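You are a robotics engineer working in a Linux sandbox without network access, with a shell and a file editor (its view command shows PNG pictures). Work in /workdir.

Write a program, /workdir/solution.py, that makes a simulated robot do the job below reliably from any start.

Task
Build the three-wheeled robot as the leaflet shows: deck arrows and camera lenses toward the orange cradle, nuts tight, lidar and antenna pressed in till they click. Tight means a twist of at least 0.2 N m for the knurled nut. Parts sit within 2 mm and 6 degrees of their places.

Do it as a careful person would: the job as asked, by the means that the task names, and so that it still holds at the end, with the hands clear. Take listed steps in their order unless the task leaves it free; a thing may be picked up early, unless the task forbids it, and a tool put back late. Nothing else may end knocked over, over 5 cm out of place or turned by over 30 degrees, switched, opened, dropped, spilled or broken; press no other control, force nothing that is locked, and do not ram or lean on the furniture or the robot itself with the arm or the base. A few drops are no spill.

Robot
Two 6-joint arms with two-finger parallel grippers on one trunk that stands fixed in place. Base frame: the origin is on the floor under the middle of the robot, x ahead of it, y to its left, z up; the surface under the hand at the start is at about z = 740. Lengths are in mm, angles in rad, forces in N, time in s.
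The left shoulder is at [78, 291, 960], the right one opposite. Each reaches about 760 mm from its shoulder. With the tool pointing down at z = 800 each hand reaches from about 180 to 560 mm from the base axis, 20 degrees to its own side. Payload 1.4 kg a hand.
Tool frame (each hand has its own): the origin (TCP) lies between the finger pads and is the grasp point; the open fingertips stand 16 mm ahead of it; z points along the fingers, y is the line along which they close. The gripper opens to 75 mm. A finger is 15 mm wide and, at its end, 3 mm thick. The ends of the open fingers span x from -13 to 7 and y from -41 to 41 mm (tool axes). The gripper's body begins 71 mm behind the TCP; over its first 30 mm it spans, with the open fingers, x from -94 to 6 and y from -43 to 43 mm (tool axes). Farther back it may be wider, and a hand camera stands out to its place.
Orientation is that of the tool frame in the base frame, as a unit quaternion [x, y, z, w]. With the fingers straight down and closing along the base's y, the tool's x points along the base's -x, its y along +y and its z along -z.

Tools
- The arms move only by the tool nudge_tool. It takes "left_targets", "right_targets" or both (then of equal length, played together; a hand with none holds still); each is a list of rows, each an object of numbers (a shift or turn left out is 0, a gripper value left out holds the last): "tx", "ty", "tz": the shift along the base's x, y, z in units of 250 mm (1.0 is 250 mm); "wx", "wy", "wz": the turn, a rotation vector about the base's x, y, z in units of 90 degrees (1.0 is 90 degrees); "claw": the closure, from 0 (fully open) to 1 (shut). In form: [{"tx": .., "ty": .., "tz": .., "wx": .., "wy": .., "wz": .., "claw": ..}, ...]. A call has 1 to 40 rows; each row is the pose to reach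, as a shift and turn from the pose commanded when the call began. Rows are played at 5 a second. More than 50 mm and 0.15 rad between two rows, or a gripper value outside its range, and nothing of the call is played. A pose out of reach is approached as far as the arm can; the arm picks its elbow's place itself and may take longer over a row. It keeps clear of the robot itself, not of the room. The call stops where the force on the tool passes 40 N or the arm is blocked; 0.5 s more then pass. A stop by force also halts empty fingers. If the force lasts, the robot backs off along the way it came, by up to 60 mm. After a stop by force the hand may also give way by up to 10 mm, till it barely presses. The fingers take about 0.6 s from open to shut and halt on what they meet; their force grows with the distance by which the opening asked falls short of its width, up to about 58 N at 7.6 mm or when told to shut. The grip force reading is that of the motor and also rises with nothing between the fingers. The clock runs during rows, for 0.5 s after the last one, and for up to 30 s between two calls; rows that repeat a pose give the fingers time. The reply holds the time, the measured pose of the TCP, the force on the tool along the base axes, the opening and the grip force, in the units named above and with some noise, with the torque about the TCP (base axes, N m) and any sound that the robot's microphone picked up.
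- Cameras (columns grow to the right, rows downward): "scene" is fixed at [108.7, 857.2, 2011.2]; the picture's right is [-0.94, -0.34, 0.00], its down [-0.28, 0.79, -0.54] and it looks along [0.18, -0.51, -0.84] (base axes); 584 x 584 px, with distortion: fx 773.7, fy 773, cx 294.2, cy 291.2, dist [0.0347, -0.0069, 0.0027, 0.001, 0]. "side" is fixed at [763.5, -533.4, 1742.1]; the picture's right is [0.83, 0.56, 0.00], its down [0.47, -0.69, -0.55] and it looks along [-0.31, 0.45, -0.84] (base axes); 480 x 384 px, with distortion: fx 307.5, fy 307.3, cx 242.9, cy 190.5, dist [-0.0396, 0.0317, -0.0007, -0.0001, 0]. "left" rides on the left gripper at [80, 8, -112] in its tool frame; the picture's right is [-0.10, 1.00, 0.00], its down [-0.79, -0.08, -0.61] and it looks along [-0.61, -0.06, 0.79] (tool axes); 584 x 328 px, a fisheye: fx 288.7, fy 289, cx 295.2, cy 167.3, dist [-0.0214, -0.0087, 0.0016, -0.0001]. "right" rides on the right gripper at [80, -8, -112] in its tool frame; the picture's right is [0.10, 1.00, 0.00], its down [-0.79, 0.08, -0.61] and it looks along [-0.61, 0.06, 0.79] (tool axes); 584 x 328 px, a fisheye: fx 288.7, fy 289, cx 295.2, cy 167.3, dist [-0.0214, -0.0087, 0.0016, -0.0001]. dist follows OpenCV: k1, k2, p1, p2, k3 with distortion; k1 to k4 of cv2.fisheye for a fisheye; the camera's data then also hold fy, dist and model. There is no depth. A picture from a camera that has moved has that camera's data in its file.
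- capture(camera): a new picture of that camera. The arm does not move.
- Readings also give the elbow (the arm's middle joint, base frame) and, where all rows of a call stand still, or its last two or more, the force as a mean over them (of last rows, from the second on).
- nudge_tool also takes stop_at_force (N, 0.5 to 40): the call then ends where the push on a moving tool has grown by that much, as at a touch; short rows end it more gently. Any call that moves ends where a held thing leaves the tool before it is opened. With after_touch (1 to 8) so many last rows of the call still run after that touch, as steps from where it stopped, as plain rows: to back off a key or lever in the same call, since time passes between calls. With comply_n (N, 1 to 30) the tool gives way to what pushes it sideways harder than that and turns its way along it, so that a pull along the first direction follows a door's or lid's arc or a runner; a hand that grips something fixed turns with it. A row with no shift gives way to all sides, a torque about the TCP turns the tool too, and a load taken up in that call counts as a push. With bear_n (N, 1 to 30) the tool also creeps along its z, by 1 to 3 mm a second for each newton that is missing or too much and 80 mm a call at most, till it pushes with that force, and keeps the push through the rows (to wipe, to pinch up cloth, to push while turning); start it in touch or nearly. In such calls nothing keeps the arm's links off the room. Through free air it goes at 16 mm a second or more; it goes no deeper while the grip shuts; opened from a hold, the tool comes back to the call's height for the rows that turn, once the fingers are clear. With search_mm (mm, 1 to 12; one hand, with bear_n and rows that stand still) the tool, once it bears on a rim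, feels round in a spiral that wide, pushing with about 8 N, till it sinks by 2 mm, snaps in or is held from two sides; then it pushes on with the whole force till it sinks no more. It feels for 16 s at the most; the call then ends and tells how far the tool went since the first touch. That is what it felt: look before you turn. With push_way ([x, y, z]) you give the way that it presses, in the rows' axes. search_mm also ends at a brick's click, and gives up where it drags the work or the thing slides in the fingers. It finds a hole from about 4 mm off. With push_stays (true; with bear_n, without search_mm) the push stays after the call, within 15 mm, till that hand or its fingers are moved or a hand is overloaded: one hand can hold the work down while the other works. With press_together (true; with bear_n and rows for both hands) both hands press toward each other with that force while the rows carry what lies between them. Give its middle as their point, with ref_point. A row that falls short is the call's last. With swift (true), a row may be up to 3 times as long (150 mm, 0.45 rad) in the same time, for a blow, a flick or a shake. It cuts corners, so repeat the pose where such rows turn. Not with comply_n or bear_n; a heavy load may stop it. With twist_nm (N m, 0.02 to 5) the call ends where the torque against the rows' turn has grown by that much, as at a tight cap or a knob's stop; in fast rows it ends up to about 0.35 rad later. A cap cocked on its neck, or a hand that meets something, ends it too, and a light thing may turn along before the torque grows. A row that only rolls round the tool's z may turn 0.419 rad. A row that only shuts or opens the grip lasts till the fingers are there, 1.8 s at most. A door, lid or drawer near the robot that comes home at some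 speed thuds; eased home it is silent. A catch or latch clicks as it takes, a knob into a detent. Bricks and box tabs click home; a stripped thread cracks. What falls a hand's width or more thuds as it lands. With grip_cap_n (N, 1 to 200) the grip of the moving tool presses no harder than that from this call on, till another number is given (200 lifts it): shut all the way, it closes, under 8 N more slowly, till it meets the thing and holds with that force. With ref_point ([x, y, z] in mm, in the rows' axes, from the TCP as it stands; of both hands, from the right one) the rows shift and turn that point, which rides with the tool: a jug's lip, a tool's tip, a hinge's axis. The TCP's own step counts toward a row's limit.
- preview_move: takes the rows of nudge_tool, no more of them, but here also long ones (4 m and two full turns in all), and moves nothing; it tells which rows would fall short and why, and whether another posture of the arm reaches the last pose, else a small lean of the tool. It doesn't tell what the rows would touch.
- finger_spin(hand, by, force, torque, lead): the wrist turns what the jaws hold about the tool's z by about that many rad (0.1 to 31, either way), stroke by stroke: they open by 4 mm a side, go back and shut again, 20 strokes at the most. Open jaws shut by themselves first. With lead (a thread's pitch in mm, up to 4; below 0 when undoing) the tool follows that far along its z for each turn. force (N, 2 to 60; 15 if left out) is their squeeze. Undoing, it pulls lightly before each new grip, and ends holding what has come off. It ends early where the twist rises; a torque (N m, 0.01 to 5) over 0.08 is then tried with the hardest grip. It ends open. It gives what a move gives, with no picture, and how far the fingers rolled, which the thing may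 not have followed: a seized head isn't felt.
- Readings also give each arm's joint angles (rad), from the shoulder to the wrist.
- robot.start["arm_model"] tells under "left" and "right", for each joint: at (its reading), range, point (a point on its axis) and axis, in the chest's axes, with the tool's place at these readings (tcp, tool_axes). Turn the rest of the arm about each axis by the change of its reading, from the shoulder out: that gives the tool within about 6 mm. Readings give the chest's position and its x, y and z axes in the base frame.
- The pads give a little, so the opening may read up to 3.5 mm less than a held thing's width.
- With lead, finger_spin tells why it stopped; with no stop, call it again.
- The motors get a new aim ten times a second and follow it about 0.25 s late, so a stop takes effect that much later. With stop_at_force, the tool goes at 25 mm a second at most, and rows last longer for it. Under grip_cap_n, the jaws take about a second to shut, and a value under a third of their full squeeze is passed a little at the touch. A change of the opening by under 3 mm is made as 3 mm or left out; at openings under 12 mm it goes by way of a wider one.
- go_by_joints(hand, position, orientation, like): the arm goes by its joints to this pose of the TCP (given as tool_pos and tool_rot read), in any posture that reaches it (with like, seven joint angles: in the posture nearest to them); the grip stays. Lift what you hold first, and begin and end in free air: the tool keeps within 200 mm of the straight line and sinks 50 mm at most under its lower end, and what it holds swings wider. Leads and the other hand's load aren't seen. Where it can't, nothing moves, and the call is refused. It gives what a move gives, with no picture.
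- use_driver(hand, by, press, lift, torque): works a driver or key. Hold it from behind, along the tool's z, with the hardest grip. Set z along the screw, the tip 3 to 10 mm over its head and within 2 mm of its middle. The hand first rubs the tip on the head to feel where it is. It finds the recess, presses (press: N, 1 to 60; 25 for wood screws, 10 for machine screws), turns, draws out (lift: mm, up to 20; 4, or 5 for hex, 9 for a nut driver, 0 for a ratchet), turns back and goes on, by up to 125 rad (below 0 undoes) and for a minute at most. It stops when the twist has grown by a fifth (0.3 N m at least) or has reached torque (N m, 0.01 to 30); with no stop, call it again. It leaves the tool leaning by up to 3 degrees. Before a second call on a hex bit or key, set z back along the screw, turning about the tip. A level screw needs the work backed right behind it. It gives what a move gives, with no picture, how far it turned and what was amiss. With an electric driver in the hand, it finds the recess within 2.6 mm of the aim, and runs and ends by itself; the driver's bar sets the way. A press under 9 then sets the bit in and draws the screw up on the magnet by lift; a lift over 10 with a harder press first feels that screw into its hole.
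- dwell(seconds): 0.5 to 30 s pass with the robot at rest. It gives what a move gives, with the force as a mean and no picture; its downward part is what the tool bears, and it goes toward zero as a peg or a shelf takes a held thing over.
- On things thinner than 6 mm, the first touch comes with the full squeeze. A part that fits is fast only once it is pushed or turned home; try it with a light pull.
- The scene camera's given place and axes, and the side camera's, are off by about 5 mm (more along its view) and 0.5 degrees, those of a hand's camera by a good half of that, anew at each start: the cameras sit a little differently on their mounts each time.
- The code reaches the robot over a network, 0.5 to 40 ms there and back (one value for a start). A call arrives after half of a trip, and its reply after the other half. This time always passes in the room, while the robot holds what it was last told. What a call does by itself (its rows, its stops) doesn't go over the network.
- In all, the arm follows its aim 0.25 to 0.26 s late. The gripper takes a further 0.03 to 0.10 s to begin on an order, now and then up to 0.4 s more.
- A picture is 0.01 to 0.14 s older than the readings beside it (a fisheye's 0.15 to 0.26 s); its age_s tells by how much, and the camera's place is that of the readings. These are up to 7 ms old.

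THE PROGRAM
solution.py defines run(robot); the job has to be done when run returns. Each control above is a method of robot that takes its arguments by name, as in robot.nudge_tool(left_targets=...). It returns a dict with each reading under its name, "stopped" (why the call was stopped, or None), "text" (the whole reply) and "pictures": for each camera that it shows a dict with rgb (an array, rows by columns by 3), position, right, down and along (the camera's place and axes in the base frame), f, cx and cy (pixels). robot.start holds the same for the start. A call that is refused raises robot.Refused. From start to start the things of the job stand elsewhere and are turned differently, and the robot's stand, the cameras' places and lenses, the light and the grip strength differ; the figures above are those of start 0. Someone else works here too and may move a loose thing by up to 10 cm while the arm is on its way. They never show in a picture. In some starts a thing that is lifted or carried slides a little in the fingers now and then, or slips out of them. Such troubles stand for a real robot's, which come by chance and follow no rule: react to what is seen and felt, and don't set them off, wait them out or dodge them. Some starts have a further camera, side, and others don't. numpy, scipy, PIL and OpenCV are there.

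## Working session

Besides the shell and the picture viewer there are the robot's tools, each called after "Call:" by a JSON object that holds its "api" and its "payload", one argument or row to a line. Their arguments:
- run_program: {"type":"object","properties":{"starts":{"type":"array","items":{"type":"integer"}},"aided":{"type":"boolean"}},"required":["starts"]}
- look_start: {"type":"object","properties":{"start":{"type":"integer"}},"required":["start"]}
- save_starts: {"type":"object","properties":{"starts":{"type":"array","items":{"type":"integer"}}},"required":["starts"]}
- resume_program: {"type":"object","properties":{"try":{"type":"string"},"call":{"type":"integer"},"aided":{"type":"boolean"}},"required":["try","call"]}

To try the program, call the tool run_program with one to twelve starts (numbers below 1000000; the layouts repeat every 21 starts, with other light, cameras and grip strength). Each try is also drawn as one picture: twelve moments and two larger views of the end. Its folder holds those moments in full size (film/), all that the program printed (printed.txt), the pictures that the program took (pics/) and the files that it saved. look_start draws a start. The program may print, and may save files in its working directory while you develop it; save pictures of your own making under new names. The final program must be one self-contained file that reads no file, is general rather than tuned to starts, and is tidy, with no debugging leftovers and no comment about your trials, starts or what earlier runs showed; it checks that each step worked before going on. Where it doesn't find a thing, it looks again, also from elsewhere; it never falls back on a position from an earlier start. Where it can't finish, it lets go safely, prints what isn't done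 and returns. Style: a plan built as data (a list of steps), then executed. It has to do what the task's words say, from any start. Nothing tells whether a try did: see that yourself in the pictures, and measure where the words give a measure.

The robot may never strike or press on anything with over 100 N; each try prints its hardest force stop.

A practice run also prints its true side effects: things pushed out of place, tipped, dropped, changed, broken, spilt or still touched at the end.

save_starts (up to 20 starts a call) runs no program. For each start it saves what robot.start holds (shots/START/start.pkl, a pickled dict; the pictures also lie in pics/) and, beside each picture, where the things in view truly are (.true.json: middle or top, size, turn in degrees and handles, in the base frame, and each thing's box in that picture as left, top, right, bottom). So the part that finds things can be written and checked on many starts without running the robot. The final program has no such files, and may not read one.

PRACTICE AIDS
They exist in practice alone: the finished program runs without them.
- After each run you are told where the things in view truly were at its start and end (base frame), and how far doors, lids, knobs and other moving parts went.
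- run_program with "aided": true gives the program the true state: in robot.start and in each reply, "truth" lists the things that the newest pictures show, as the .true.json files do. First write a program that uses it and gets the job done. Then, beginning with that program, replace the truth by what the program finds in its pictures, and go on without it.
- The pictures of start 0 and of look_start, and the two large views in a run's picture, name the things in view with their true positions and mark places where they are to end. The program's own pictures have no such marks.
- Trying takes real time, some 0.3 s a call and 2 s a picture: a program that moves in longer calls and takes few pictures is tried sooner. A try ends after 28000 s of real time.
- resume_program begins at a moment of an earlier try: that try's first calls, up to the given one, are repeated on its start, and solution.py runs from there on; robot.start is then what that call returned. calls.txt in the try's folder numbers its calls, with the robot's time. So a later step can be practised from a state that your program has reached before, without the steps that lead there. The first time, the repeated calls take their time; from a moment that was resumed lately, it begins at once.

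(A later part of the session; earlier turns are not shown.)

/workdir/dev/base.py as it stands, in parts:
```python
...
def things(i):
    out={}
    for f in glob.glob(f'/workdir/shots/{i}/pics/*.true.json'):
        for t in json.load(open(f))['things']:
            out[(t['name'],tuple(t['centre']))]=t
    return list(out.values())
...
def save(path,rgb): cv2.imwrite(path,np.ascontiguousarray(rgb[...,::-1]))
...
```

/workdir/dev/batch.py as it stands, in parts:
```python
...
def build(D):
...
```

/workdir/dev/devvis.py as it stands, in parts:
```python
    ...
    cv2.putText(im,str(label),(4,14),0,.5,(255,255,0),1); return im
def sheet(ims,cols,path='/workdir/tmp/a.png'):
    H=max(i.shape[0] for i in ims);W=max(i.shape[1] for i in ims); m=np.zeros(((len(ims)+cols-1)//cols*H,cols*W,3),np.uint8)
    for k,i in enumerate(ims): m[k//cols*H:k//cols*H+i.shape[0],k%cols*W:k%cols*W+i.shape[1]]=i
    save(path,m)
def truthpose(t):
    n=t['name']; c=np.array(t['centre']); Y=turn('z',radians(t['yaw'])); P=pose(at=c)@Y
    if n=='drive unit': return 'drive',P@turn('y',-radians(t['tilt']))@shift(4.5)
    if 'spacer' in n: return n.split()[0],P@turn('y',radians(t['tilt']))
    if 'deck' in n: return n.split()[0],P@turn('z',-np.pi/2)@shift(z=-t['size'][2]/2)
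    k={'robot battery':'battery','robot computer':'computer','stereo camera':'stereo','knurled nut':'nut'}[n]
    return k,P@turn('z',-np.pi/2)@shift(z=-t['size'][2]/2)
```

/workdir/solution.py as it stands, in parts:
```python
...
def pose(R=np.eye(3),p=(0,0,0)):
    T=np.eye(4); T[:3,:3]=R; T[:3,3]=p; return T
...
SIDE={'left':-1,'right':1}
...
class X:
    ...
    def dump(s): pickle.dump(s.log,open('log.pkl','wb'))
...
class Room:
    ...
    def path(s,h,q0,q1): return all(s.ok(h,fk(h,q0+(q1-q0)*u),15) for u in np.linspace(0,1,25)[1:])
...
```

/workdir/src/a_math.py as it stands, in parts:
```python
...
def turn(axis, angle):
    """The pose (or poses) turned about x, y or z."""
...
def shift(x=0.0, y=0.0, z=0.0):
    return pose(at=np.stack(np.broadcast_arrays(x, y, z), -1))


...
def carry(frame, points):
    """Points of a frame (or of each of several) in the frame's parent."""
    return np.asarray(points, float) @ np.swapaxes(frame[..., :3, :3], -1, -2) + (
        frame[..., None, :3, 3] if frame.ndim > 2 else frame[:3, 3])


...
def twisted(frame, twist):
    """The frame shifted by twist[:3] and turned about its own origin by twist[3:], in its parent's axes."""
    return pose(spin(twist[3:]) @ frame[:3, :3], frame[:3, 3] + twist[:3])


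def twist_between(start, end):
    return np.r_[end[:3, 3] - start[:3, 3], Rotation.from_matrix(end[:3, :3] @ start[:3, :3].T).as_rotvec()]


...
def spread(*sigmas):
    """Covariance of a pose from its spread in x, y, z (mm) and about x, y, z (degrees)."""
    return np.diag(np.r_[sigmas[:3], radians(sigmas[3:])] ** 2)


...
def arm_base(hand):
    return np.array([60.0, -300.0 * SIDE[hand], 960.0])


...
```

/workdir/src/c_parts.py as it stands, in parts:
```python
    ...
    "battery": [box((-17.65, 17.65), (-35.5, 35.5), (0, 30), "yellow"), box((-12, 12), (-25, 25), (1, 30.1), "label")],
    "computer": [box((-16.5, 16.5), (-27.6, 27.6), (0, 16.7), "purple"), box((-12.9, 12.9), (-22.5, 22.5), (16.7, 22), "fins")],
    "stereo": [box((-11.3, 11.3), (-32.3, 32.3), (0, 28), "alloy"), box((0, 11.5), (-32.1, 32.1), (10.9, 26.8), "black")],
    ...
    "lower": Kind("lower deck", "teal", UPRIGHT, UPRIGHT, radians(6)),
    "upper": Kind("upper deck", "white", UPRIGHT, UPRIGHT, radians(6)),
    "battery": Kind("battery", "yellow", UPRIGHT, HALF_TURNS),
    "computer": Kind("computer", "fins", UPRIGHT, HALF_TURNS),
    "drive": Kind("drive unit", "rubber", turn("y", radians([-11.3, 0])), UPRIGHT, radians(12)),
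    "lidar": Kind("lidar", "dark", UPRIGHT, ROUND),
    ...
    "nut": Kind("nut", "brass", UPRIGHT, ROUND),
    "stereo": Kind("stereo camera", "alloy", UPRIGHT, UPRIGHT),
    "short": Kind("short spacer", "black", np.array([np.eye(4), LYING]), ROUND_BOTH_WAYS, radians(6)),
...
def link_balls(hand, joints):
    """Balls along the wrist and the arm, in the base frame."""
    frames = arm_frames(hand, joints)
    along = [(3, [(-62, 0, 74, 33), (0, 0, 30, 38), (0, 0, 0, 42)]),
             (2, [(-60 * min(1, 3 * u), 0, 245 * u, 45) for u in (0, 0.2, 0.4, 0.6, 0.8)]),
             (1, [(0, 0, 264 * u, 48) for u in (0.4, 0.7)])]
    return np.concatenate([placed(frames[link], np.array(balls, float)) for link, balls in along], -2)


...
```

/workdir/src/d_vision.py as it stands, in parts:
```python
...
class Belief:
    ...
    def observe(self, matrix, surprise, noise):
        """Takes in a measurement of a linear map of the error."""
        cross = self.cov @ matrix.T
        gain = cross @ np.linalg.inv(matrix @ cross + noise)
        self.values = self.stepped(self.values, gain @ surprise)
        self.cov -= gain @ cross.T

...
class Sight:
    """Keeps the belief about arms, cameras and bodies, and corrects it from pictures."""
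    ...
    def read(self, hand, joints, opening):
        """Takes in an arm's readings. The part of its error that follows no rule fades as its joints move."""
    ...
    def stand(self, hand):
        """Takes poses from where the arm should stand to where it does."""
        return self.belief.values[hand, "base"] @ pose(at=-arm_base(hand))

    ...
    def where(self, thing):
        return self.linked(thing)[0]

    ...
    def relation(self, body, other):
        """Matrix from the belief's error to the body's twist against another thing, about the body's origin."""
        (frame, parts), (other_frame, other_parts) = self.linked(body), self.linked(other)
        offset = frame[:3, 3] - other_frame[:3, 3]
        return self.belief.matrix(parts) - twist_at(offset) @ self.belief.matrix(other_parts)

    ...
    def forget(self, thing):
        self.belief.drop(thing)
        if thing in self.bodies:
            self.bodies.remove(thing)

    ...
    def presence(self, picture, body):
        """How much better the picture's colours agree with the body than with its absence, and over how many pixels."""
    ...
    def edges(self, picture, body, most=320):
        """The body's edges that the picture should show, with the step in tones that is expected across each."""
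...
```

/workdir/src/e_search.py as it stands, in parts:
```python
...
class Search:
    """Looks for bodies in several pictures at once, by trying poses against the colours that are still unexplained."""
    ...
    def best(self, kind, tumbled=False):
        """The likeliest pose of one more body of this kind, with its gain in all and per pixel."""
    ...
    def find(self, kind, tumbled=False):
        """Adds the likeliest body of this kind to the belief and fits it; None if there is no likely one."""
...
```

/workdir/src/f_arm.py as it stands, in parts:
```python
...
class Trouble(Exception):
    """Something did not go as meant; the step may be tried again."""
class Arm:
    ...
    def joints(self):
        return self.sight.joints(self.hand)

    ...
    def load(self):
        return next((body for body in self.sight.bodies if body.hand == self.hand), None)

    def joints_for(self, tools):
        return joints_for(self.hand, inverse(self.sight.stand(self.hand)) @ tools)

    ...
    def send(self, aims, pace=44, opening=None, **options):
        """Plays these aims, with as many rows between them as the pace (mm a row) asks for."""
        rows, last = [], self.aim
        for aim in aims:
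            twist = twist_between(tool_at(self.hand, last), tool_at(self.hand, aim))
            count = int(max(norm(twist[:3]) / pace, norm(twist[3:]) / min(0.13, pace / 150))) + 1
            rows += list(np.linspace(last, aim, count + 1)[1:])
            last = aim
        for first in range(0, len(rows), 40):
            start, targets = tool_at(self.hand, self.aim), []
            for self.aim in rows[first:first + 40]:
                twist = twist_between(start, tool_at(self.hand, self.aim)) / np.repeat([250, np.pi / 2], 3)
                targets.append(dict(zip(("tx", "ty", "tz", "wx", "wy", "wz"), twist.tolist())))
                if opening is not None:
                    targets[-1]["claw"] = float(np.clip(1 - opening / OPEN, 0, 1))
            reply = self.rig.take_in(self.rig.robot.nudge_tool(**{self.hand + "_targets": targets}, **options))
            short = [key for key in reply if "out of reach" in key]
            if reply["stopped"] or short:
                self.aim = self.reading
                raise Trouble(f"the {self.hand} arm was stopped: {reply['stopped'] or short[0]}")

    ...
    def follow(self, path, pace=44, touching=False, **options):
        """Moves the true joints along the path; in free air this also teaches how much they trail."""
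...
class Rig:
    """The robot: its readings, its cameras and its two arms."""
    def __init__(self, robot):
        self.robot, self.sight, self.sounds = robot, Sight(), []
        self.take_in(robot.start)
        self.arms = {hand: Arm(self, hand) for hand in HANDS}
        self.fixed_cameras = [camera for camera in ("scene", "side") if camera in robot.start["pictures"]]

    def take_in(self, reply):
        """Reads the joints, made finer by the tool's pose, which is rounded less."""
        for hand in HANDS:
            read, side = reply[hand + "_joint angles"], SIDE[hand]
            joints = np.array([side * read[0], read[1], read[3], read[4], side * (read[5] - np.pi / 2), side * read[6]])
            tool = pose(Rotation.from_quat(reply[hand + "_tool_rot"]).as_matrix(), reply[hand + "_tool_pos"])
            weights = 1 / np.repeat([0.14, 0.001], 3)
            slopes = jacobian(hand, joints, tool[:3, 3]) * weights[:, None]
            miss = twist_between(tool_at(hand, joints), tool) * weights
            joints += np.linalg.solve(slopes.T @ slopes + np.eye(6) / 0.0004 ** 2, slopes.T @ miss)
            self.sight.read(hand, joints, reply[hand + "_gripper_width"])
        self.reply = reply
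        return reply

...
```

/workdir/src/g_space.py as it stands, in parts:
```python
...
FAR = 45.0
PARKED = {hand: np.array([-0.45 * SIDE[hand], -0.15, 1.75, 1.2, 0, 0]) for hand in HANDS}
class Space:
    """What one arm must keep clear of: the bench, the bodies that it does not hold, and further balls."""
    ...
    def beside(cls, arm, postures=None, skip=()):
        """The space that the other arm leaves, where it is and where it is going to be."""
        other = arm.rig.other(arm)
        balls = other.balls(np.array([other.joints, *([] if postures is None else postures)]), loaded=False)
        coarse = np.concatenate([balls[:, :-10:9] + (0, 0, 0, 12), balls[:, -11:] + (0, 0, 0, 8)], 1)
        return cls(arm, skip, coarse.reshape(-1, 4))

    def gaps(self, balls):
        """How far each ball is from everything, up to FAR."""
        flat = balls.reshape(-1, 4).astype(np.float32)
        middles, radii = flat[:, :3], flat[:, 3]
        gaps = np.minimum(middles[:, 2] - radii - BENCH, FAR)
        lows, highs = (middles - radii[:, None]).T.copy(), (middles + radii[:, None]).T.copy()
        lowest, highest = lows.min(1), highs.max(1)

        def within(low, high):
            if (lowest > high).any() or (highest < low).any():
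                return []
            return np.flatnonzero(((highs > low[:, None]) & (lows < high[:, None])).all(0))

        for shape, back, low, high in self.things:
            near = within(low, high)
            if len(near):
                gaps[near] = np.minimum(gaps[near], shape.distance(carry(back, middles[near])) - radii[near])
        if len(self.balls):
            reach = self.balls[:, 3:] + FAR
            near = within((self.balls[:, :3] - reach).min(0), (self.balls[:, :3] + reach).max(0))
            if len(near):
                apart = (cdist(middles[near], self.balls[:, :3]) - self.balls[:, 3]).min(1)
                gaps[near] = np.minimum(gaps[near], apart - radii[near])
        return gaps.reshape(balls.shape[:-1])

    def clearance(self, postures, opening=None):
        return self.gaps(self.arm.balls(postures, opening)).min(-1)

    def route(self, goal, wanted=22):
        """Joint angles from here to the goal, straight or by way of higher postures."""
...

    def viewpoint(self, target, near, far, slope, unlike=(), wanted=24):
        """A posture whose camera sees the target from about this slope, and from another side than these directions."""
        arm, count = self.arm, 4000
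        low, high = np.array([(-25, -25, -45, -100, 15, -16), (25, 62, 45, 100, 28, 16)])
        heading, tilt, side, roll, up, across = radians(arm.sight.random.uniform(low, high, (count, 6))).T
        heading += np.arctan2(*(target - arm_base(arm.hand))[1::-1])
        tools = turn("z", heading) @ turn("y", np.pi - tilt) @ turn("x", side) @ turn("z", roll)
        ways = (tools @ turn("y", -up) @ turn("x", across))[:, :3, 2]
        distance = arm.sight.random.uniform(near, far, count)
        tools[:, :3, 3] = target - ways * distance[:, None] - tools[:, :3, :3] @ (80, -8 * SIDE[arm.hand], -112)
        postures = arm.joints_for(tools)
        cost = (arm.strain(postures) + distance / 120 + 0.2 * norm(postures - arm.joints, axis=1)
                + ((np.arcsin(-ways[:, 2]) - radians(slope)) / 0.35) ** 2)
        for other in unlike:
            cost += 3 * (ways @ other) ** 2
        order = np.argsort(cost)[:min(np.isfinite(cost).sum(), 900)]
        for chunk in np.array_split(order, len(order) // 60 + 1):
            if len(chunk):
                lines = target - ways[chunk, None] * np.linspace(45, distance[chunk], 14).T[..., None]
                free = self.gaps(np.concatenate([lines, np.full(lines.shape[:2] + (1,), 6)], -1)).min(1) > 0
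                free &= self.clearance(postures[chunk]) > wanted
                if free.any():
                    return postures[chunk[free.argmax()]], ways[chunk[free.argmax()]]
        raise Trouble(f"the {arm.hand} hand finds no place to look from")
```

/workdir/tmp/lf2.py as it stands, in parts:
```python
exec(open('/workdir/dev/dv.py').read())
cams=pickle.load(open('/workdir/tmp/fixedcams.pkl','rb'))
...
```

```bash
cd /workdir; cat > src/h_eyes.py <<'E'
# ---------------------------------------------------------------- looking

KIT = {"lower": 1, "upper": 1, "battery": 1, "computer": 1, "drive": 3, "lidar": 1, "antenna": 1,
       "long": 3, "nut": 3, "stereo": 1, "short": 3}
SWEEP = [(-120, 170), (-130, 440), (70, 470), (230, 420), (190, 150)]


class Eyes:
    """Takes the cameras where they are needed, and keeps the list of bodies true to what they show."""

    def __init__(self, rig):
        self.rig, self.sight, self.album, self.chassis = rig, rig.sight, [], None

    def parts(self, kind):
        return [body for body in self.sight.bodies if body.kind == kind]

    def shoot(self, camera):
        picture = self.rig.capture(camera)
        self.album.append(picture)
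        while len(self.album) > 30:
            self.sight.forget(self.album.pop(0))
        if self.chassis:
            self.sight.fit(picture, self.chassis)
        return picture

    def look(self, arm, target, near, far, slope, **wishes):
        posture, _ = Space(arm).viewpoint(np.array(target, float), near, far, slope, **wishes)
        travel(arm, posture)
        return self.shoot(arm.hand)

    def nearest_arm(self, point):
        return min(self.rig.arms.values(), key=lambda arm: norm(arm_base(arm.hand) - point))

    def calibrate(self):
        """Finds the chassis and the leaflet, and learns from the chassis how the arms and cameras truly stand."""
        sight = self.sight
        for attempt in range(3):
            pictures = []
            for arm in self.rig.arms.values():
                travel(arm, PARKED[arm.hand] + (SIDE[arm.hand] * (1.05 + 0.25 * np.sin(2 * attempt)), 0, 0, 0, 0, 0))
                pictures.append(self.shoot(arm.hand))
            for picture in pictures:
                for finger in sight.fingers[picture.camera][:2]:
                    sight.fit(picture, finger)
            found = [Search(sight, [picture]).best("chassis") for picture in pictures]
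            note("chassis", [(f[0][:3, 3], np.degrees(np.arctan2(-f[0][1, 0], -f[0][0, 0])), f[1], f[2]) for f in found if f[0] is not None])  #dbg
            if all(per_pixel > 0.5 for _, _, per_pixel in found) and norm(found[0][0][:3, 3] - found[1][0][:3, 3]) < 130:
                break
        else:
            raise Trouble("the chassis is not to be seen")
        self.chassis = sight.add("chassis", found[0][0], spread(60, 60, 0.01, 0.01, 0.01, 10))
        for picture, (frame, _, _) in zip(pictures, found):
            sight.belief.observe(sight.relation(self.chassis, picture), twist_between(sight.where(self.chassis), frame),
                                 spread(8, 8, 8, 6, 6, 4))
        for picture in pictures:
            share = sight.fit(picture, self.chassis)
            note("fit", share, sight.presence(picture, self.chassis), sight.where(self.chassis)[:3, 3])  #dbg
        sight.station = sight.where(self.chassis) @ STATION
        Search(sight, pictures).find("leaflet")
        for roll, slope in ((-70, 60), (70, 45), (0, 75)):
            for arm in self.rig.arms.values():
                picture = self.look(arm, carry(sight.where(self.chassis), (0, 0, 40)), 270, 340, slope, roll=radians(roll))
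                for body in sight.fingers[arm.hand][:2] + self.parts("leaflet"):
                    sight.fit(picture, body)
                note(arm.hand, sight.presence(picture, self.chassis), sight.where(self.chassis)[:3, 3], np.degrees(sight.belief.values[arm.hand, "zero"]))  #dbg
        sight.station = sight.where(self.chassis) @ STATION
        sight.add("racks", sight.station, spread(0.3, 0.3, 0.1, 0.01, 0.01, 0.05), {self.chassis: np.eye(6)})

    def sweep(self):
        """Pictures of the whole bench."""
        pictures = []
        for arm in self.rig.arms.values():
            for x, y in SWEEP:
                target = carry(self.sight.station, (x, -SIDE[arm.hand] * y, 0)) + self.sight.random.normal(size=3) * (20, 20, 0)
                pictures.append(self.look(arm, target, 300, 460, 60))
            travel(arm, PARKED[arm.hand])
        return pictures + [self.shoot(camera) for camera in self.rig.fixed_cameras]

    def survey(self):
        pictures = self.album + self.sweep()
        search = Search(self.sight, pictures)
        for kind, count in KIT.items():
            for _ in range(count - len(self.parts(kind))):
                body = search.find(kind)
                note(kind, body and self.sight.where(body)[:3, 3])  #dbg
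E
python - <<'E'
import re
p='/workdir/src/g_space.py'; s=open(p).read()
s=s.replace('''gaps = np.minimum(middles[:, 2] - radii - BENCH, FAR)''','''gaps = np.minimum(middles[:, 2] - radii - self.arm.rig.floor, FAR)''')
s=s.replace('''def viewpoint(self, target, near, far, slope, unlike=(), wanted=24):''','''def viewpoint(self, target, near, far, slope, unlike=(), roll=None, wanted=24):''')
s=s.replace('''heading, tilt, side, roll, up, across = radians''','''heading, tilt, side, rolled, up, across = radians''')
s=s.replace('''turn("x", side) @ turn("z", roll)''','''turn("x", side) @ turn("z", rolled)''')
s=s.replace('''        for other in unlike:
            cost += 3 * (ways @ other) ** 2
''','''        cost += sum(3 * (ways @ other) ** 2 for other in unlike) + (0 if roll is None else 4 * (postures[:, 5] - roll) ** 2)
''')
s=s.replace('''free = self.gaps(np.concatenate([lines, np.full(lines.shape[:2] + (1,), 6)], -1)).min(1) > 0''','''free = self.gaps(np.concatenate([lines, np.full(lines.shape[:2] + (1,), 6)], -1), BENCH).min(1) > 0''')
s=s.replace('''def gaps(self, balls):''','''def gaps(self, balls, floor=None):''')
s=s.replace('''radii - self.arm.rig.floor, FAR)''','''radii - (floor or self.arm.rig.floor), FAR)''')
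s+='''

def travel(arm, goal):
    """Takes the arm to this posture; the other one makes way if need be."""
    other = arm.rig.other(arm)
    if Space.beside(other, goal[None]).clearance(other.joints[None])[0] > 20:
        try:
            return arm.follow(Space.beside(arm).route(goal))
        except Trouble:
            pass
    other.follow(Space.beside(other).route(PARKED[other.hand]))
    return arm.follow(Space.beside(arm).route(goal))
'''
open(p,'w').write(s)
p='/workdir/src/f_arm.py'; s=open(p).read()
s=s.replace('''self.robot, self.sight, self.sounds = robot, Sight(), []''','''self.robot, self.sight, self.sounds, self.floor = robot, Sight(), [], BENCH + 140''')
open(p,'w').write(s)
E
cat > dev/tail.py <<'E'


# ======================================================================== dev tail
import pickle, time, traceback, io, base64, zlib, os
np.set_printoptions(precision=2, suppress=True, linewidth=220)
_T0 = time.time(); _NOTES = []; _TAPE = None
def _fmt(a):
    if isinstance(a, (float, np.floating)): return f"{a:.2f}"
    if isinstance(a, (list, tuple)): return "(" + " ".join(_fmt(b) for b in a) + ")"
    return str(a)
def note(*a):
    _NOTES.append(f"[{len(_TAPE.log) - 1 + _TAPE.base if _TAPE else 0} {time.time() - _T0:.0f}s] " + " ".join(_fmt(b) for b in a))
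    if ECHO: print(_NOTES[-1])
ECHO = False
class Tape:
    def __init__(s, robot):
        s._r = robot; s.start = robot.start; s.Refused = robot.Refused; s.base = 0
        s.log = [("start", {}, s.slim(robot.start), 0)]; s.spent = 0
    def slim(s, r):
        r = dict(r)
        if "pictures" in r:
            r["pictures"] = {c: {**p, "rgb": cv2.imencode(".png", np.asarray(p["rgb"]))[1].tobytes()} for c, p in r["pictures"].items()}
        return r
    def __getattr__(s, name):
        def call(**kw):
            t = time.time()
            try: r = getattr(s._r, name)(**kw)
            except s.Refused as e:
                s.log.append((name, kw, {"refused": str(e)}, time.time() - t)); note("REFUSED", name, e); raise
            s.log.append((name, kw, s.slim(r), time.time() - t)); s.spent += time.time() - t
            return r
        return call
class _P(pickle.Pickler):
    def persistent_id(s, o):
        if isinstance(o, type) and globals().get(o.__name__) is o and o.__module__ == Trouble.__module__: return ("g", o.__name__)
        if isinstance(o, Shape):
            for k, v in SHAPES.items():
                if v is o: return ("s", k)
        if isinstance(o, Tape): return ("r", 0)
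class _U(pickle.Unpickler):
    def persistent_load(s, i): return globals()[i[1]] if i[0] == "g" else SHAPES[i[1]] if i[0] == "s" else _TAPE
def freeze(o):
    f = io.BytesIO(); _P(f).dump(o); return zlib.compress(f.getvalue(), 1)
def thaw(b): return _U(io.BytesIO(zlib.decompress(b))).load()
def checkpoint(o, name=""):
    if SAVE:
        n = len(_TAPE.log) - 1 + _TAPE.base
        open(f"state_{n}.bin", "wb").write(freeze(o)); note("checkpoint", name)
SAVE = True
_final_run = globals().get("run")
def run(robot):
    global _TAPE
    _TAPE = Tape(robot)
    try: dev_main(_TAPE)
    except BaseException:
        note(traceback.format_exc()); print(traceback.format_exc()[-1500:])
    finally:
        pickle.dump(_TAPE.log, open("tape.pkl", "wb")); open("notes.txt", "w").write("\n".join(_NOTES) + "\n")
        print(f"calls {len(_TAPE.log) - 1} pics {sum(e[0] == 'capture' for e in _TAPE.log)} real {time.time() - _T0:.0f}s in calls {_TAPE.spent:.0f}s")
E
cat > dev/build.py <<'E'
#!/usr/bin/env python
"""build.py            -> final solution.py (no #dbg lines)
build.py MAIN.py [k=v] -> dev solution.py with tail and dev_main from MAIN.py"""
import sys,glob,re
src="\n\n".join(open(f).read().strip("\n")+"\n" for f in sorted(glob.glob('/workdir/src/*.py')))
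if len(sys.argv)<2:
    src="".join(l for l in src.splitlines(True) if not l.rstrip().endswith('#dbg'))
else:
    src+=open('/workdir/dev/tail.py').read()+"\n"+open(sys.argv[1]).read()+"\n"+"".join(a+"\n" for a in sys.argv[2:])
compile(src,'solution.py','exec')
open('/workdir/solution.py','w').write(src); print('built',src.count("\n"),'lines')
E
cat > dev/m_survey.py <<'E'
def dev_main(robot):
    try: print(os.getcwd(), os.listdir("/workdir")[:3], os.cpu_count())
    except Exception as e: print("no workdir", e)
    rig = Rig(robot); eyes = Eyes(rig)
    eyes.calibrate(); checkpoint(eyes, "calibrated")
    eyes.survey(); checkpoint(eyes, "surveyed")
E
cat > dev/dv.py <<'E'
import sys,pickle,glob,json,time,os
sys.path.insert(0,'/workdir/dev')
for f in sorted(glob.glob('/workdir/src/*.py'))+['/workdir/dev/tail.py']: exec(compile(open(f).read(),f,'exec'))
from base import runlog,pics,load,things,save
ECHO=True; SAVE=False
def rundir(run): return glob.glob(f'/workdir/runs/{int(run):03d}_*')[0]
def tape(run):
    L=pickle.load(open(rundir(run)+'/tape.pkl','rb'))
    for e in L:
        for p in e[2].get('pictures',{}).values(): p['rgb']=cv2.imdecode(np.frombuffer(p['rgb'],np.uint8),1)
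    return L
def state(run,n): return thaw(open(f'{rundir(run)}/state_{n}.bin','rb').read())
class Replay:
    """feeds the recorded replies in order, whatever is asked"""
    class Refused(Exception): pass
    class End(BaseException): pass
    def __init__(s,L,i=0,stop=None): s.L=L; s.i=i; s.start=L[i][2]; s.stop=stop or len(L)-1
    def __getattr__(s,name):
        def call(**kw):
            if s.i>=s.stop: raise Replay.End()
            s.i+=1; e=s.L[s.i]
            assert e[0]==name and set(e[1])>={k for k in kw if 'targets' in k} and e[1].get('camera')==kw.get('camera'),(s.i,e[0],list(e[1]),name,list(kw))
            return e[2]
        return call
def rd(S,r):
    for h in HANDS:
        q=np.array(r[h+'_joint angles']); s=SIDE[h]; q=np.array([s*q[0],q[1],q[3],q[4],s*(q[5]-np.pi/2),s*q[6]])
        S.read(h,q,r[h+'_gripper_width'])
def draw(S,pic,bodies,sc=2,label=''):
    im=cv2.resize((255*(pic.rgb/255.)**.75).astype(np.uint8),None,fx=sc,fy=sc,interpolation=cv2.INTER_CUBIC)
    for b in bodies:
        e=S.edges(pic,b,1500)
        if e is None: continue
        for p,t in zip(e.pixels,e.trust):
            x,y=np.round((p+.5)*sc-.5).astype(int); im[y:y+1+(sc>2),x:x+1+(sc>2)]=(0,255,0) if t>.9 else (255,0,255)
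    cv2.putText(im,str(label),(4,14),0,.5,(255,255,0),1); return im
def sheet(ims,cols,path='/workdir/tmp/a.png'):
    H=max(i.shape[0] for i in ims);W=max(i.shape[1] for i in ims); m=np.zeros(((len(ims)+cols-1)//cols*H,cols*W,3),np.uint8)
    for k,i in enumerate(ims): m[k//cols*H:k//cols*H+i.shape[0],k%cols*W:k%cols*W+i.shape[1]]=i
    save(path,m)
def truthpose(t):
    n=t['name']; c=np.array(t['centre']); Y=turn('z',radians(t['yaw'])); P=pose(at=c)@Y
    if n=='drive unit': return 'drive',P@turn('y',-radians(min(t['tilt'],11.5)))@shift(6)
    if 'spacer' in n: return n.split()[0],P@turn('x',radians(t['tilt']))
    if 'deck' in n: return n.split()[0],P@turn('z',-np.pi/2)@shift(z=-t['size'][2]/2)
    k={'robot battery':'battery','robot computer':'computer','stereo camera':'stereo','knurled nut':'nut'}[n]
    return k,P@turn('z',-np.pi/2)@shift(z=-t['size'][2]/2)
CENTRES={0:(425,-20),4:(475,-70),6:(475,30)}
def centre(lay):
    if lay%21 in CENTRES: return CENTRES[lay%21]
    c=[t['centre'] for t in things(lay%21) if t['name']=='upper deck'][0]; return c[0]-45,c[1]+235
E
python dev/build.py dev/m_survey.py
cat > tmp/t0.py <<'E'
exec(open('/workdir/dev/dv.py').read())
class Fake:
    class Refused(Exception): pass
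    def __init__(s,st): s.start=load(st); s.r=dict(s.start); s.q={}; 
    def nudge_tool(s,**kw):
        for h in HANDS:
            if h+'_targets' in kw:
                rows=kw[h+'_targets']; r=rows[-1]; T=pose(Rotation.from_quat(s.r[h+'_tool_rot']).as_matrix(),s.r[h+'_tool_pos'])
                T=twisted(T,np.array([r[k] for k in ("tx","ty","tz","wx","wy","wz")])*np.repeat([250,np.pi/2],3)); q=joints_for(h,T); d=SIDE[h]
                s.r[h+'_tool_rot']=Rotation.from_matrix(T[:3,:3]).as_quat(); s.r[h+'_tool_pos']=T[:3,3]; s.r[h+'_joint angles']=[d*q[0],q[1],0,q[2],q[3],d*q[4]+np.pi/2,d*q[5]]
                print(h,len(rows),T[:3,3],q)
        return s.r
    def capture(s,camera): return s.start
R=Rig(Fake(0)); E=Eyes(R); t=time.time()
for arm in R.arms.values(): travel(arm, PARKED[arm.hand] + (SIDE[arm.hand] * 1.05, 0, 0, 0, 0, 0))
print(time.time()-t)
S=R.sight; E.chassis=S.add('chassis',shift(425,-20,BENCH)@STATION,spread(.5,.5,.01,.01,.01,.1)); S.station=shift(425,-20,BENCH); S.add('leaflet',shift(650,0,BENCH),spread(1,1,1,1,1,1))
E.shoot=lambda c:None
for roll, slope in ((-70, 60), (70, 45), (0, 75)):
    for arm in R.arms.values(): E.look(arm, carry(S.where(E.chassis), (0, 0, 40)), 270, 340, slope, roll=radians(roll))
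print(time.time()-t)
E.sweep(); print(time.time()-t)
E
python tmp/t0.py
```

```text
built 1534 lines
right 6 [ 302.72 -411.09 1037.57] [-0.44 -0.18  1.76  1.18 -0.02  0.02]
left 7 [ 277.96  146.1  1037.76] [-0.61 -0.18  1.76  1.18  0.01  0.02]Traceback (most recent call last):
  File "/workdir/tmp/t0.py", line 15, in <module>
    for arm in R.arms.values(): travel(arm, PARKED[arm.hand] + (SIDE[arm.hand] * 1.05, 0, 0, 0, 0, 0))
                                ~~~~~~^^^^^^^^^^^^^^^^^^^^^^^^^^^^^^^^^^^^^^^^^^^^^^^^^^^^^^^^^^^^^^^^
  File "/workdir/src/g_space.py", line 127, in travel
    other.follow(Space.beside(other).route(PARKED[other.hand]))
                 ~~~~~~~~~~~~~~~~~~~~~~~~~^^^^^^^^^^^^^^^^^^^^
  File "/workdir/src/g_space.py", line 89, in route
    raise Trouble(f"the {arm.hand} arm finds no way")
Trouble: the left arm finds no way
```

```bash
cd /workdir; sed -i 's/(1, \[(0, 0, 264 \* u, 48) for u in (0.4, 0.7)\])/(1, [(0, 0, 264 * u, 48) for u in (0.55, 0.78)])/' src/c_parts.py; python tmp/t0.py
```

```text
left 7 [ 277.96  146.1  1037.76] [-0.61 -0.18  1.76  1.18  0.01  0.02]
right 8 [ 277.25 -144.81 1037.57] [ 0.61 -0.18  1.76  1.18 -0.02  0.02]
0.04473090171813965
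left 12 [429.98  16.73 929.55] [-0.45  0.45  1.62  0.63  0.34 -1.16]
left 11 [ 288.58  416.78 1033.82] [ 0.45 -0.17  1.76  1.22 -0.02  0.02]
right 12 [381.61 -78.51 912.59] [ 0.67  0.46  1.51  1.1  -0.1  -1.27]
right 20 [ 288.81 -416.54 1033.76] [-0.46 -0.17  1.76  1.22  0.02  0.02]
left 17 [443.48  68.58 931.47] [-0.49  0.56  1.3   1.05  0.37  1.07]
left 17 [ 291.76  415.36 1034.43] [ 0.46 -0.17  1.76  1.21 -0.01 -0.02]
right 13 [389.6   45.06 922.94] [0.81 0.6  1.27 0.98 0.26 1.22]
right 12 [ 293.1  -412.67 1034.25] [-0.46 -0.17  1.76  1.21 -0.01 -0.02]
left 21 [396.15 -33.4  926.28] [-0.67  1.    0.57  1.45  0.31 -0.02]
left 12 [ 298.99  420.23 1036.06] [ 0.46 -0.17  1.76  1.18 -0.01  0.01]
right 11 [391.86 -31.04 934.3 ] [ 0.46  0.57  1.36  0.99 -0.55  0.17]
0.4622688293457031
left 9 [332.82 169.3  917.83] [-0.5   0.17  1.88  0.95 -0.07  0.09]
left 13 [326.05 369.95 928.32] [ 0.27 -0.04  2.05  0.92 -0.16 -0.72]
left 4 [409.6  457.84 916.38] [ 0.47  0.55  1.36  1.18 -0.03 -0.54]
left 14 [610.36 393.38 942.68] [ 0.24  0.59  1.4   0.54 -0.01 -1.65]
left 9 [531.49 103.54 950.74] [-0.29  0.51  1.42  0.66  0.07 -1.15]
left 11 [ 294.6   418.31 1035.34] [ 0.46 -0.17  1.75  1.21 -0.02  0.01]
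right 7 [ 264.37 -221.73  926.71] [ 0.37 -0.    2.04  1.11 -0.02 -0.1 ]
right 6 [ 270.89 -412.22  925.02] [-0.42 -0.12  2.15  0.93  0.02 -0.32]
right 6 [ 431.79 -524.58  920.31] [-0.48  0.46  1.51  0.81  0.07 -0.38]
right 19 [ 560.9  -448.81  928.72] [-0.22  0.94  0.67  1.26  0.   -0.98]
right 9 [ 629.82 -212.59  958.26] [ 0.19  0.84  0.82  1.01 -0.12 -1.53]
right 27 [ 299.81 -416.68 1034.66] [-0.46 -0.17  1.76  1.19 -0.01 -0.  ]
0.9002358913421631
```

```bash
cd /workdir; python - <<'E'
p='/workdir/src/h_eyes.py'; s=open(p).read()
s=s.replace('''        for roll, slope in ((-70, 60), (70, 45), (0, 75)):
            for arm in self.rig.arms.values():
''','''        for arm in self.rig.arms.values():
            for roll, slope in ((-70, 60), (0, 75), (70, 45)):
''')
open(p,'w').write(s)
E
python dev/build.py dev/m_survey.py
```

```text
built 1534 lines
```

Call:
{"api": "run_program", "payload": {
  "starts": [2,10,7],
  "aided": true
}}

```text
start 2: the program ran to its end; ended at 50 s after 26 calls; force stops 0; side effects: none; picture: runs/010_start2/film.png
truly, at the start (base frame, mm): drive unit middle [418.0, 382.0, 761.0], turned 97.0 degrees; drive unit middle [391.0, 255.0, 771.0], turned 180.0 degrees; drive unit middle [391.0, 170.0, 771.0], turned 180.0 degrees; short spacer middle [387.0, 83.0, 755.0], turned -48.0 degrees; short spacer middle [341.0, -39.0, 755.0], turned -141.0 degrees; short spacer middle [708.0, -329.0, 755.0], turned -174.0 degrees; long spacer middle [335.0, -496.0, 765.0], turned 86.0 degrees; long spacer middle [762.0, -375.0, 765.0], turned 68.0 degrees; long spacer middle [341.0, -166.0, 771.0], turned -147.0 degrees; lower deck middle [555.0, 227.0, 760.0], turned -9.0 degrees; upper deck middle [570.0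, -255.0, 761.0], turned -90.0 degrees; robot battery middle [530.0, 408.0, 755.0], turned -180.0 degrees; robot computer middle [727.0, 384.0, 751.0], turned -175.0 degrees; stereo camera middle [428.0, -419.0, 754.0], turned 138.0 degrees; knurled nut middle [411.0, -214.0, 748.0], turned -76.0 degrees; knurled nut middle [692.0, -116.0, 748.0], turned -118.0 degrees
truly, at the end (base frame, mm): drive unit middle [418.0, 382.0, 761.0], turned 97.0 degrees; drive unit middle [391.0, 255.0, 771.0], turned 180.0 degrees; drive unit middle [391.0, 170.0, 771.0], turned 180.0 degrees; short spacer middle [387.0, 83.0, 755.0], turned -48.0 degrees; short spacer middle [341.0, -39.0, 755.0], turned -141.0 degrees; short spacer middle [708.0, -329.0, 755.0], turned -174.0 degrees; long spacer middle [335.0, -496.0, 765.0], turned 86.0 degrees; long spacer middle [762.0, -375.0, 765.0], turned 68.0 degrees; long spacer middle [341.0, -166.0, 771.0], turned -147.0 degrees; lower deck middle [555.0, 227.0, 760.0], turned -9.0 degrees; upper deck middle [570.0, -255.0, 761.0], turned -90.0 degrees; robot battery middle [530.0, 408.0, 755.0], turned -180.0 degrees; robot computer middle [727.0, 384.0, 751.0], turned -175.0 degrees; stereo camera middle [428.0, -419.0, 754.0], turned 138.0 degrees; knurled nut middle [411.0, -214.0, 748.0], turned -76.0 degrees; knurled nut middle [692.0, -116.0, 748.0], turned -118.0 degrees
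/workdir/runs/010_start2 ['src', 'NOTES.md', 'shots'] 2
recent call last):
  File "solution.py", line 1521, in run
    try: dev_main(_TAPE)
         ~~~~~~~~^^^^^^^
  File "solution.py", line 1533, in dev_main
    eyes.survey(); checkpoint(eyes, "surveyed")
    ~~~~~~~~~~~^^
  File "solution.py", line 1462, in survey
    pictures = self.album + self.sweep()
                            ~~~~~~~~~~^^
  File "solution.py", line 1457, in sweep
    pictures.append(self.look(arm, target, 300, 460, 60))
                    ~~~~~~~~~^^^^^^^^^^^^^^^^^^^^^^^^^^^
  File "solution.py", line 1410, in look
    travel(arm, posture)
    ~~~~~~^^^^^^^^^^^^^^
  File "solution.py", line 1379, in travel
    other.follow(Space.beside(other).route(PARKED[other.hand]))
    ~~~~~~~~~~~~^^^^^^^^^^^^^^^^^^^^^^^^^^^^^^^^^^^^^^^^^^^^^^^
  File "solution.py", line 1184, in follow
    self.send(aims, pace, **options)
    ~~~~~~~~~^^^^^^^^^^^^^^^^^^^^^^^
  File "solution.py", line 1161, in send
    reply = self.rig.take_in(self.rig.robot.nudge_tool(**{self.hand + "_targets": targets}, **options))
                             ~~~~~~~~~~~~~~~~~~~~~~~~~^^^^^^^^^^^^^^^^^^^^^^^^^^^^^^^^^^^^^^^^^^^^^^^^
  File "solution.py", line 1494, in call
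    try: r = getattr(s._r, name)(**kw)
             ~~~~~~~~~~~~~~~~~~~^^^^^^
           ~~~~~~~~~~~~^^
Refused: row 2 steps farther than a row can; nothing moved

calls 26 pics 12 real 38s in calls 32s

start 10: the program ran to its end; ended at 40 s after 24 calls; force stops 0; side effects: none; picture: runs/010_start10/film.png
truly, at the start (base frame, mm): drive unit middle [391.0, 440.0, 771.0], turned 180.0 degrees; drive unit middle [517.0, 462.0, 761.0], turned -23.0 degrees; drive unit middle [465.0, 352.0, 761.0], turned -2.0 degrees; short spacer middle [368.0, 99.0, 755.0], turned -31.0 degrees; short spacer middle [461.0, -267.0, 755.0], turned -93.0 degrees; short spacer middle [457.0, -365.0, 755.0], turned 46.0 degrees; long spacer middle [450.0, -179.0, 765.0], turned 168.0 degrees; long spacer middle [610.0, -255.0, 747.0], turned -25.0 degrees; long spacer middle [350.0, -192.0, 771.0], turned -154.0 degrees; lower deck middle [623.0, 302.0, 760.0], turned -179.0 degrees; upper deck middle [570.0, -155.0, 761.0], turned -90.0 degrees; robot battery middle [778.0, 411.0, 755.0], turned 47.0 degrees; robot computer middle [631.0, 490.0, 751.0], turned -46.0 degrees; stereo camera middle [344.0, -408.0, 754.0], turned 128.0 degrees; knurled nut middle [430.0, -73.0, 748.0], turned -48.0 degrees; knurled nut middle [446.0, -122.0, 748.0], turned -88.0 degrees
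truly, at the end (base frame, mm): drive unit middle [391.0, 440.0, 771.0], turned 180.0 degrees; drive unit middle [517.0, 462.0, 761.0], turned -23.0 degrees; drive unit middle [465.0, 352.0, 761.0], turned -2.0 degrees; short spacer middle [368.0, 99.0, 755.0], turned -31.0 degrees; short spacer middle [461.0, -267.0, 755.0], turned -93.0 degrees; short spacer middle [457.0, -365.0, 755.0], turned 46.0 degrees; long spacer middle [450.0, -179.0, 765.0], turned 168.0 degrees; long spacer middle [610.0, -255.0, 747.0], turned -25.0 degrees; long spacer middle [350.0, -192.0, 771.0], turned -154.0 degrees; lower deck middle [623.0, 302.0, 760.0], turned -179.0 degrees; upper deck middle [570.0, -155.0, 761.0], turned -90.0 degrees; robot battery middle [778.0, 411.0, 755.0], turned 47.0 degrees; robot computer middle [631.0, 490.0, 751.0], turned -46.0 degrees; stereo camera middle [344.0, -408.0, 754.0], turned 128.0 degrees; knurled nut middle [430.0, -73.0, 748.0], turned -48.0 degrees; knurled nut middle [446.0, -122.0, 748.0], turned -88.0 degrees
/workdir/runs/010_start10 ['src', 'NOTES.md', 'shots'] 2
recent call last):
  File "solution.py", line 1521, in run
    try: dev_main(_TAPE)
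         ~~~~~~~~^^^^^^^
  File "solution.py", line 1533, in dev_main
    eyes.survey(); checkpoint(eyes, "surveyed")
    ~~~~~~~~~~~^^
  File "solution.py", line 1462, in survey
    pictures = self.album + self.sweep()
                            ~~~~~~~~~~^^
  File "solution.py", line 1457, in sweep
    pictures.append(self.look(arm, target, 300, 460, 60))
                    ~~~~~~~~~^^^^^^^^^^^^^^^^^^^^^^^^^^^
  File "solution.py", line 1410, in look
    travel(arm, posture)
    ~~~~~~^^^^^^^^^^^^^^
  File "solution.py", line 1379, in travel
    other.follow(Space.beside(other).route(PARKED[other.hand]))
    ~~~~~~~~~~~~^^^^^^^^^^^^^^^^^^^^^^^^^^^^^^^^^^^^^^^^^^^^^^^
  File "solution.py", line 1184, in follow
    self.send(aims, pace, **options)
    ~~~~~~~~~^^^^^^^^^^^^^^^^^^^^^^^
  File "solution.py", line 1161, in send
    reply = self.rig.take_in(self.rig.robot.nudge_tool(**{self.hand + "_targets": targets}, **options))
                             ~~~~~~~~~~~~~~~~~~~~~~~~~^^^^^^^^^^^^^^^^^^^^^^^^^^^^^^^^^^^^^^^^^^^^^^^^
  File "solution.py", line 1494, in call
    try: r = getattr(s._r, name)(**kw)
             ~~~~~~~~~~~~~~~~~~~^^^^^^
           ~~~~~~~~~~~~^^
Refused: row 2 steps farther than a row can; nothing moved

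calls 24 pics 11 real 33s in calls 26s

start 7: the program ran to its end; ended at 18 s after 11 calls; force stops 0; side effects: none; picture: runs/010_start7/film.png
truly, at the start (base frame, mm): drive unit middle [535.0, 377.0, 761.0], turned -18.0 degrees; drive unit middle [391.0, 155.0, 771.0], turned 180.0 degrees; drive unit middle [391.0, 70.0, 771.0], turned 180.0 degrees; short spacer middle [372.0, -78.0, 755.0], turned 85.0 degrees; short spacer middle [450.0, -476.0, 755.0], turned -131.0 degrees; short spacer middle [415.0, -280.0, 755.0], turned -19.0 degrees; long spacer middle [394.0, -459.0, 765.0], turned 111.0 degrees; long spacer middle [417.0, -634.0, 765.0], turned -85.0 degrees; long spacer middle [570.0, -458.0, 756.0], turned 171.0 degrees; lower deck middle [603.0, 211.0, 756.0], turned 7.0 degrees; upper deck middle [570.0, -355.0, 761.0], turned -90.0 degrees; robot battery middle [363.0, -21.0, 755.0], turned -25.0 degrees; robot computer middle [435.0, 303.0, 751.0], turned 78.0 degrees; stereo camera middle [397.0, -168.0, 754.0], turned 96.0 degrees; knurled nut middle [340.0, -169.0, 748.0], turned 167.0 degrees; knurled nut middle [439.0, -535.0, 748.0], turned -120.0 degrees
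truly, at the end (base frame, mm): drive unit middle [535.0, 377.0, 761.0], turned -18.0 degrees; drive unit middle [391.0, 155.0, 771.0], turned 180.0 degrees; drive unit middle [391.0, 70.0, 771.0], turned 180.0 degrees; short spacer middle [372.0, -78.0, 755.0], turned 85.0 degrees; short spacer middle [450.0, -476.0, 755.0], turned -131.0 degrees; short spacer middle [415.0, -280.0, 755.0], turned -19.0 degrees; long spacer middle [394.0, -459.0, 765.0], turned 111.0 degrees; long spacer middle [417.0, -634.0, 765.0], turned -85.0 degrees; long spacer middle [570.0, -458.0, 756.0], turned 171.0 degrees; lower deck middle [603.0, 211.0, 756.0], turned 7.0 degrees; upper deck middle [570.0, -355.0, 761.0], turned -90.0 degrees; robot battery middle [363.0, -21.0, 755.0], turned -25.0 degrees; robot computer middle [435.0, 303.0, 751.0], turned 78.0 degrees; stereo camera middle [397.0, -168.0, 754.0], turned 96.0 degrees; knurled nut middle [340.0, -169.0, 748.0], turned 167.0 degrees; knurled nut middle [439.0, -535.0, 748.0], turned -120.0 degrees
/workdir/runs/010_start7 ['src', 'NOTES.md', 'shots'] 2
Traceback (most recent call last):
  File "solution.py", line 1521, in run
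    try: dev_main(_TAPE)
         ~~~~~~~~^^^^^^^
  File "solution.py", line 1532, in dev_main
    eyes.calibrate(); checkpoint(eyes, "calibrated")
    ~~~~~~~~~~~~~~^^
  File "solution.py", line 1444, in calibrate
    picture = self.look(arm, carry(sight.where(self.chassis), (0, 0, 40)), 270, 340, slope, roll=radians(roll))
  File "solution.py", line 1410, in look
    travel(arm, posture)
    ~~~~~~^^^^^^^^^^^^^^
  File "solution.py", line 1379, in travel
    other.follow(Space.beside(other).route(PARKED[other.hand]))
    ~~~~~~~~~~~~^^^^^^^^^^^^^^^^^^^^^^^^^^^^^^^^^^^^^^^^^^^^^^^
  File "solution.py", line 1184, in follow
    self.send(aims, pace, **options)
    ~~~~~~~~~^^^^^^^^^^^^^^^^^^^^^^^
  File "solution.py", line 1161, in send
    reply = self.rig.take_in(self.rig.robot.nudge_tool(**{self.hand + "_targets": targets}, **options))
                             ~~~~~~~~~~~~~~~~~~~~~~~~~^^^^^^^^^^^^^^^^^^^^^^^^^^^^^^^^^^^^^^^^^^^^^^^^
  File "solution.py", line 1494, in call
    try: r = getattr(s._r, name)(**kw)
             ~~~~~~~~~~~~~~~~~~~^^^^^^
Refused: row 5 steps farther than a row can; nothing moved

calls 11 pics 5 real 15s in calls 11s
```

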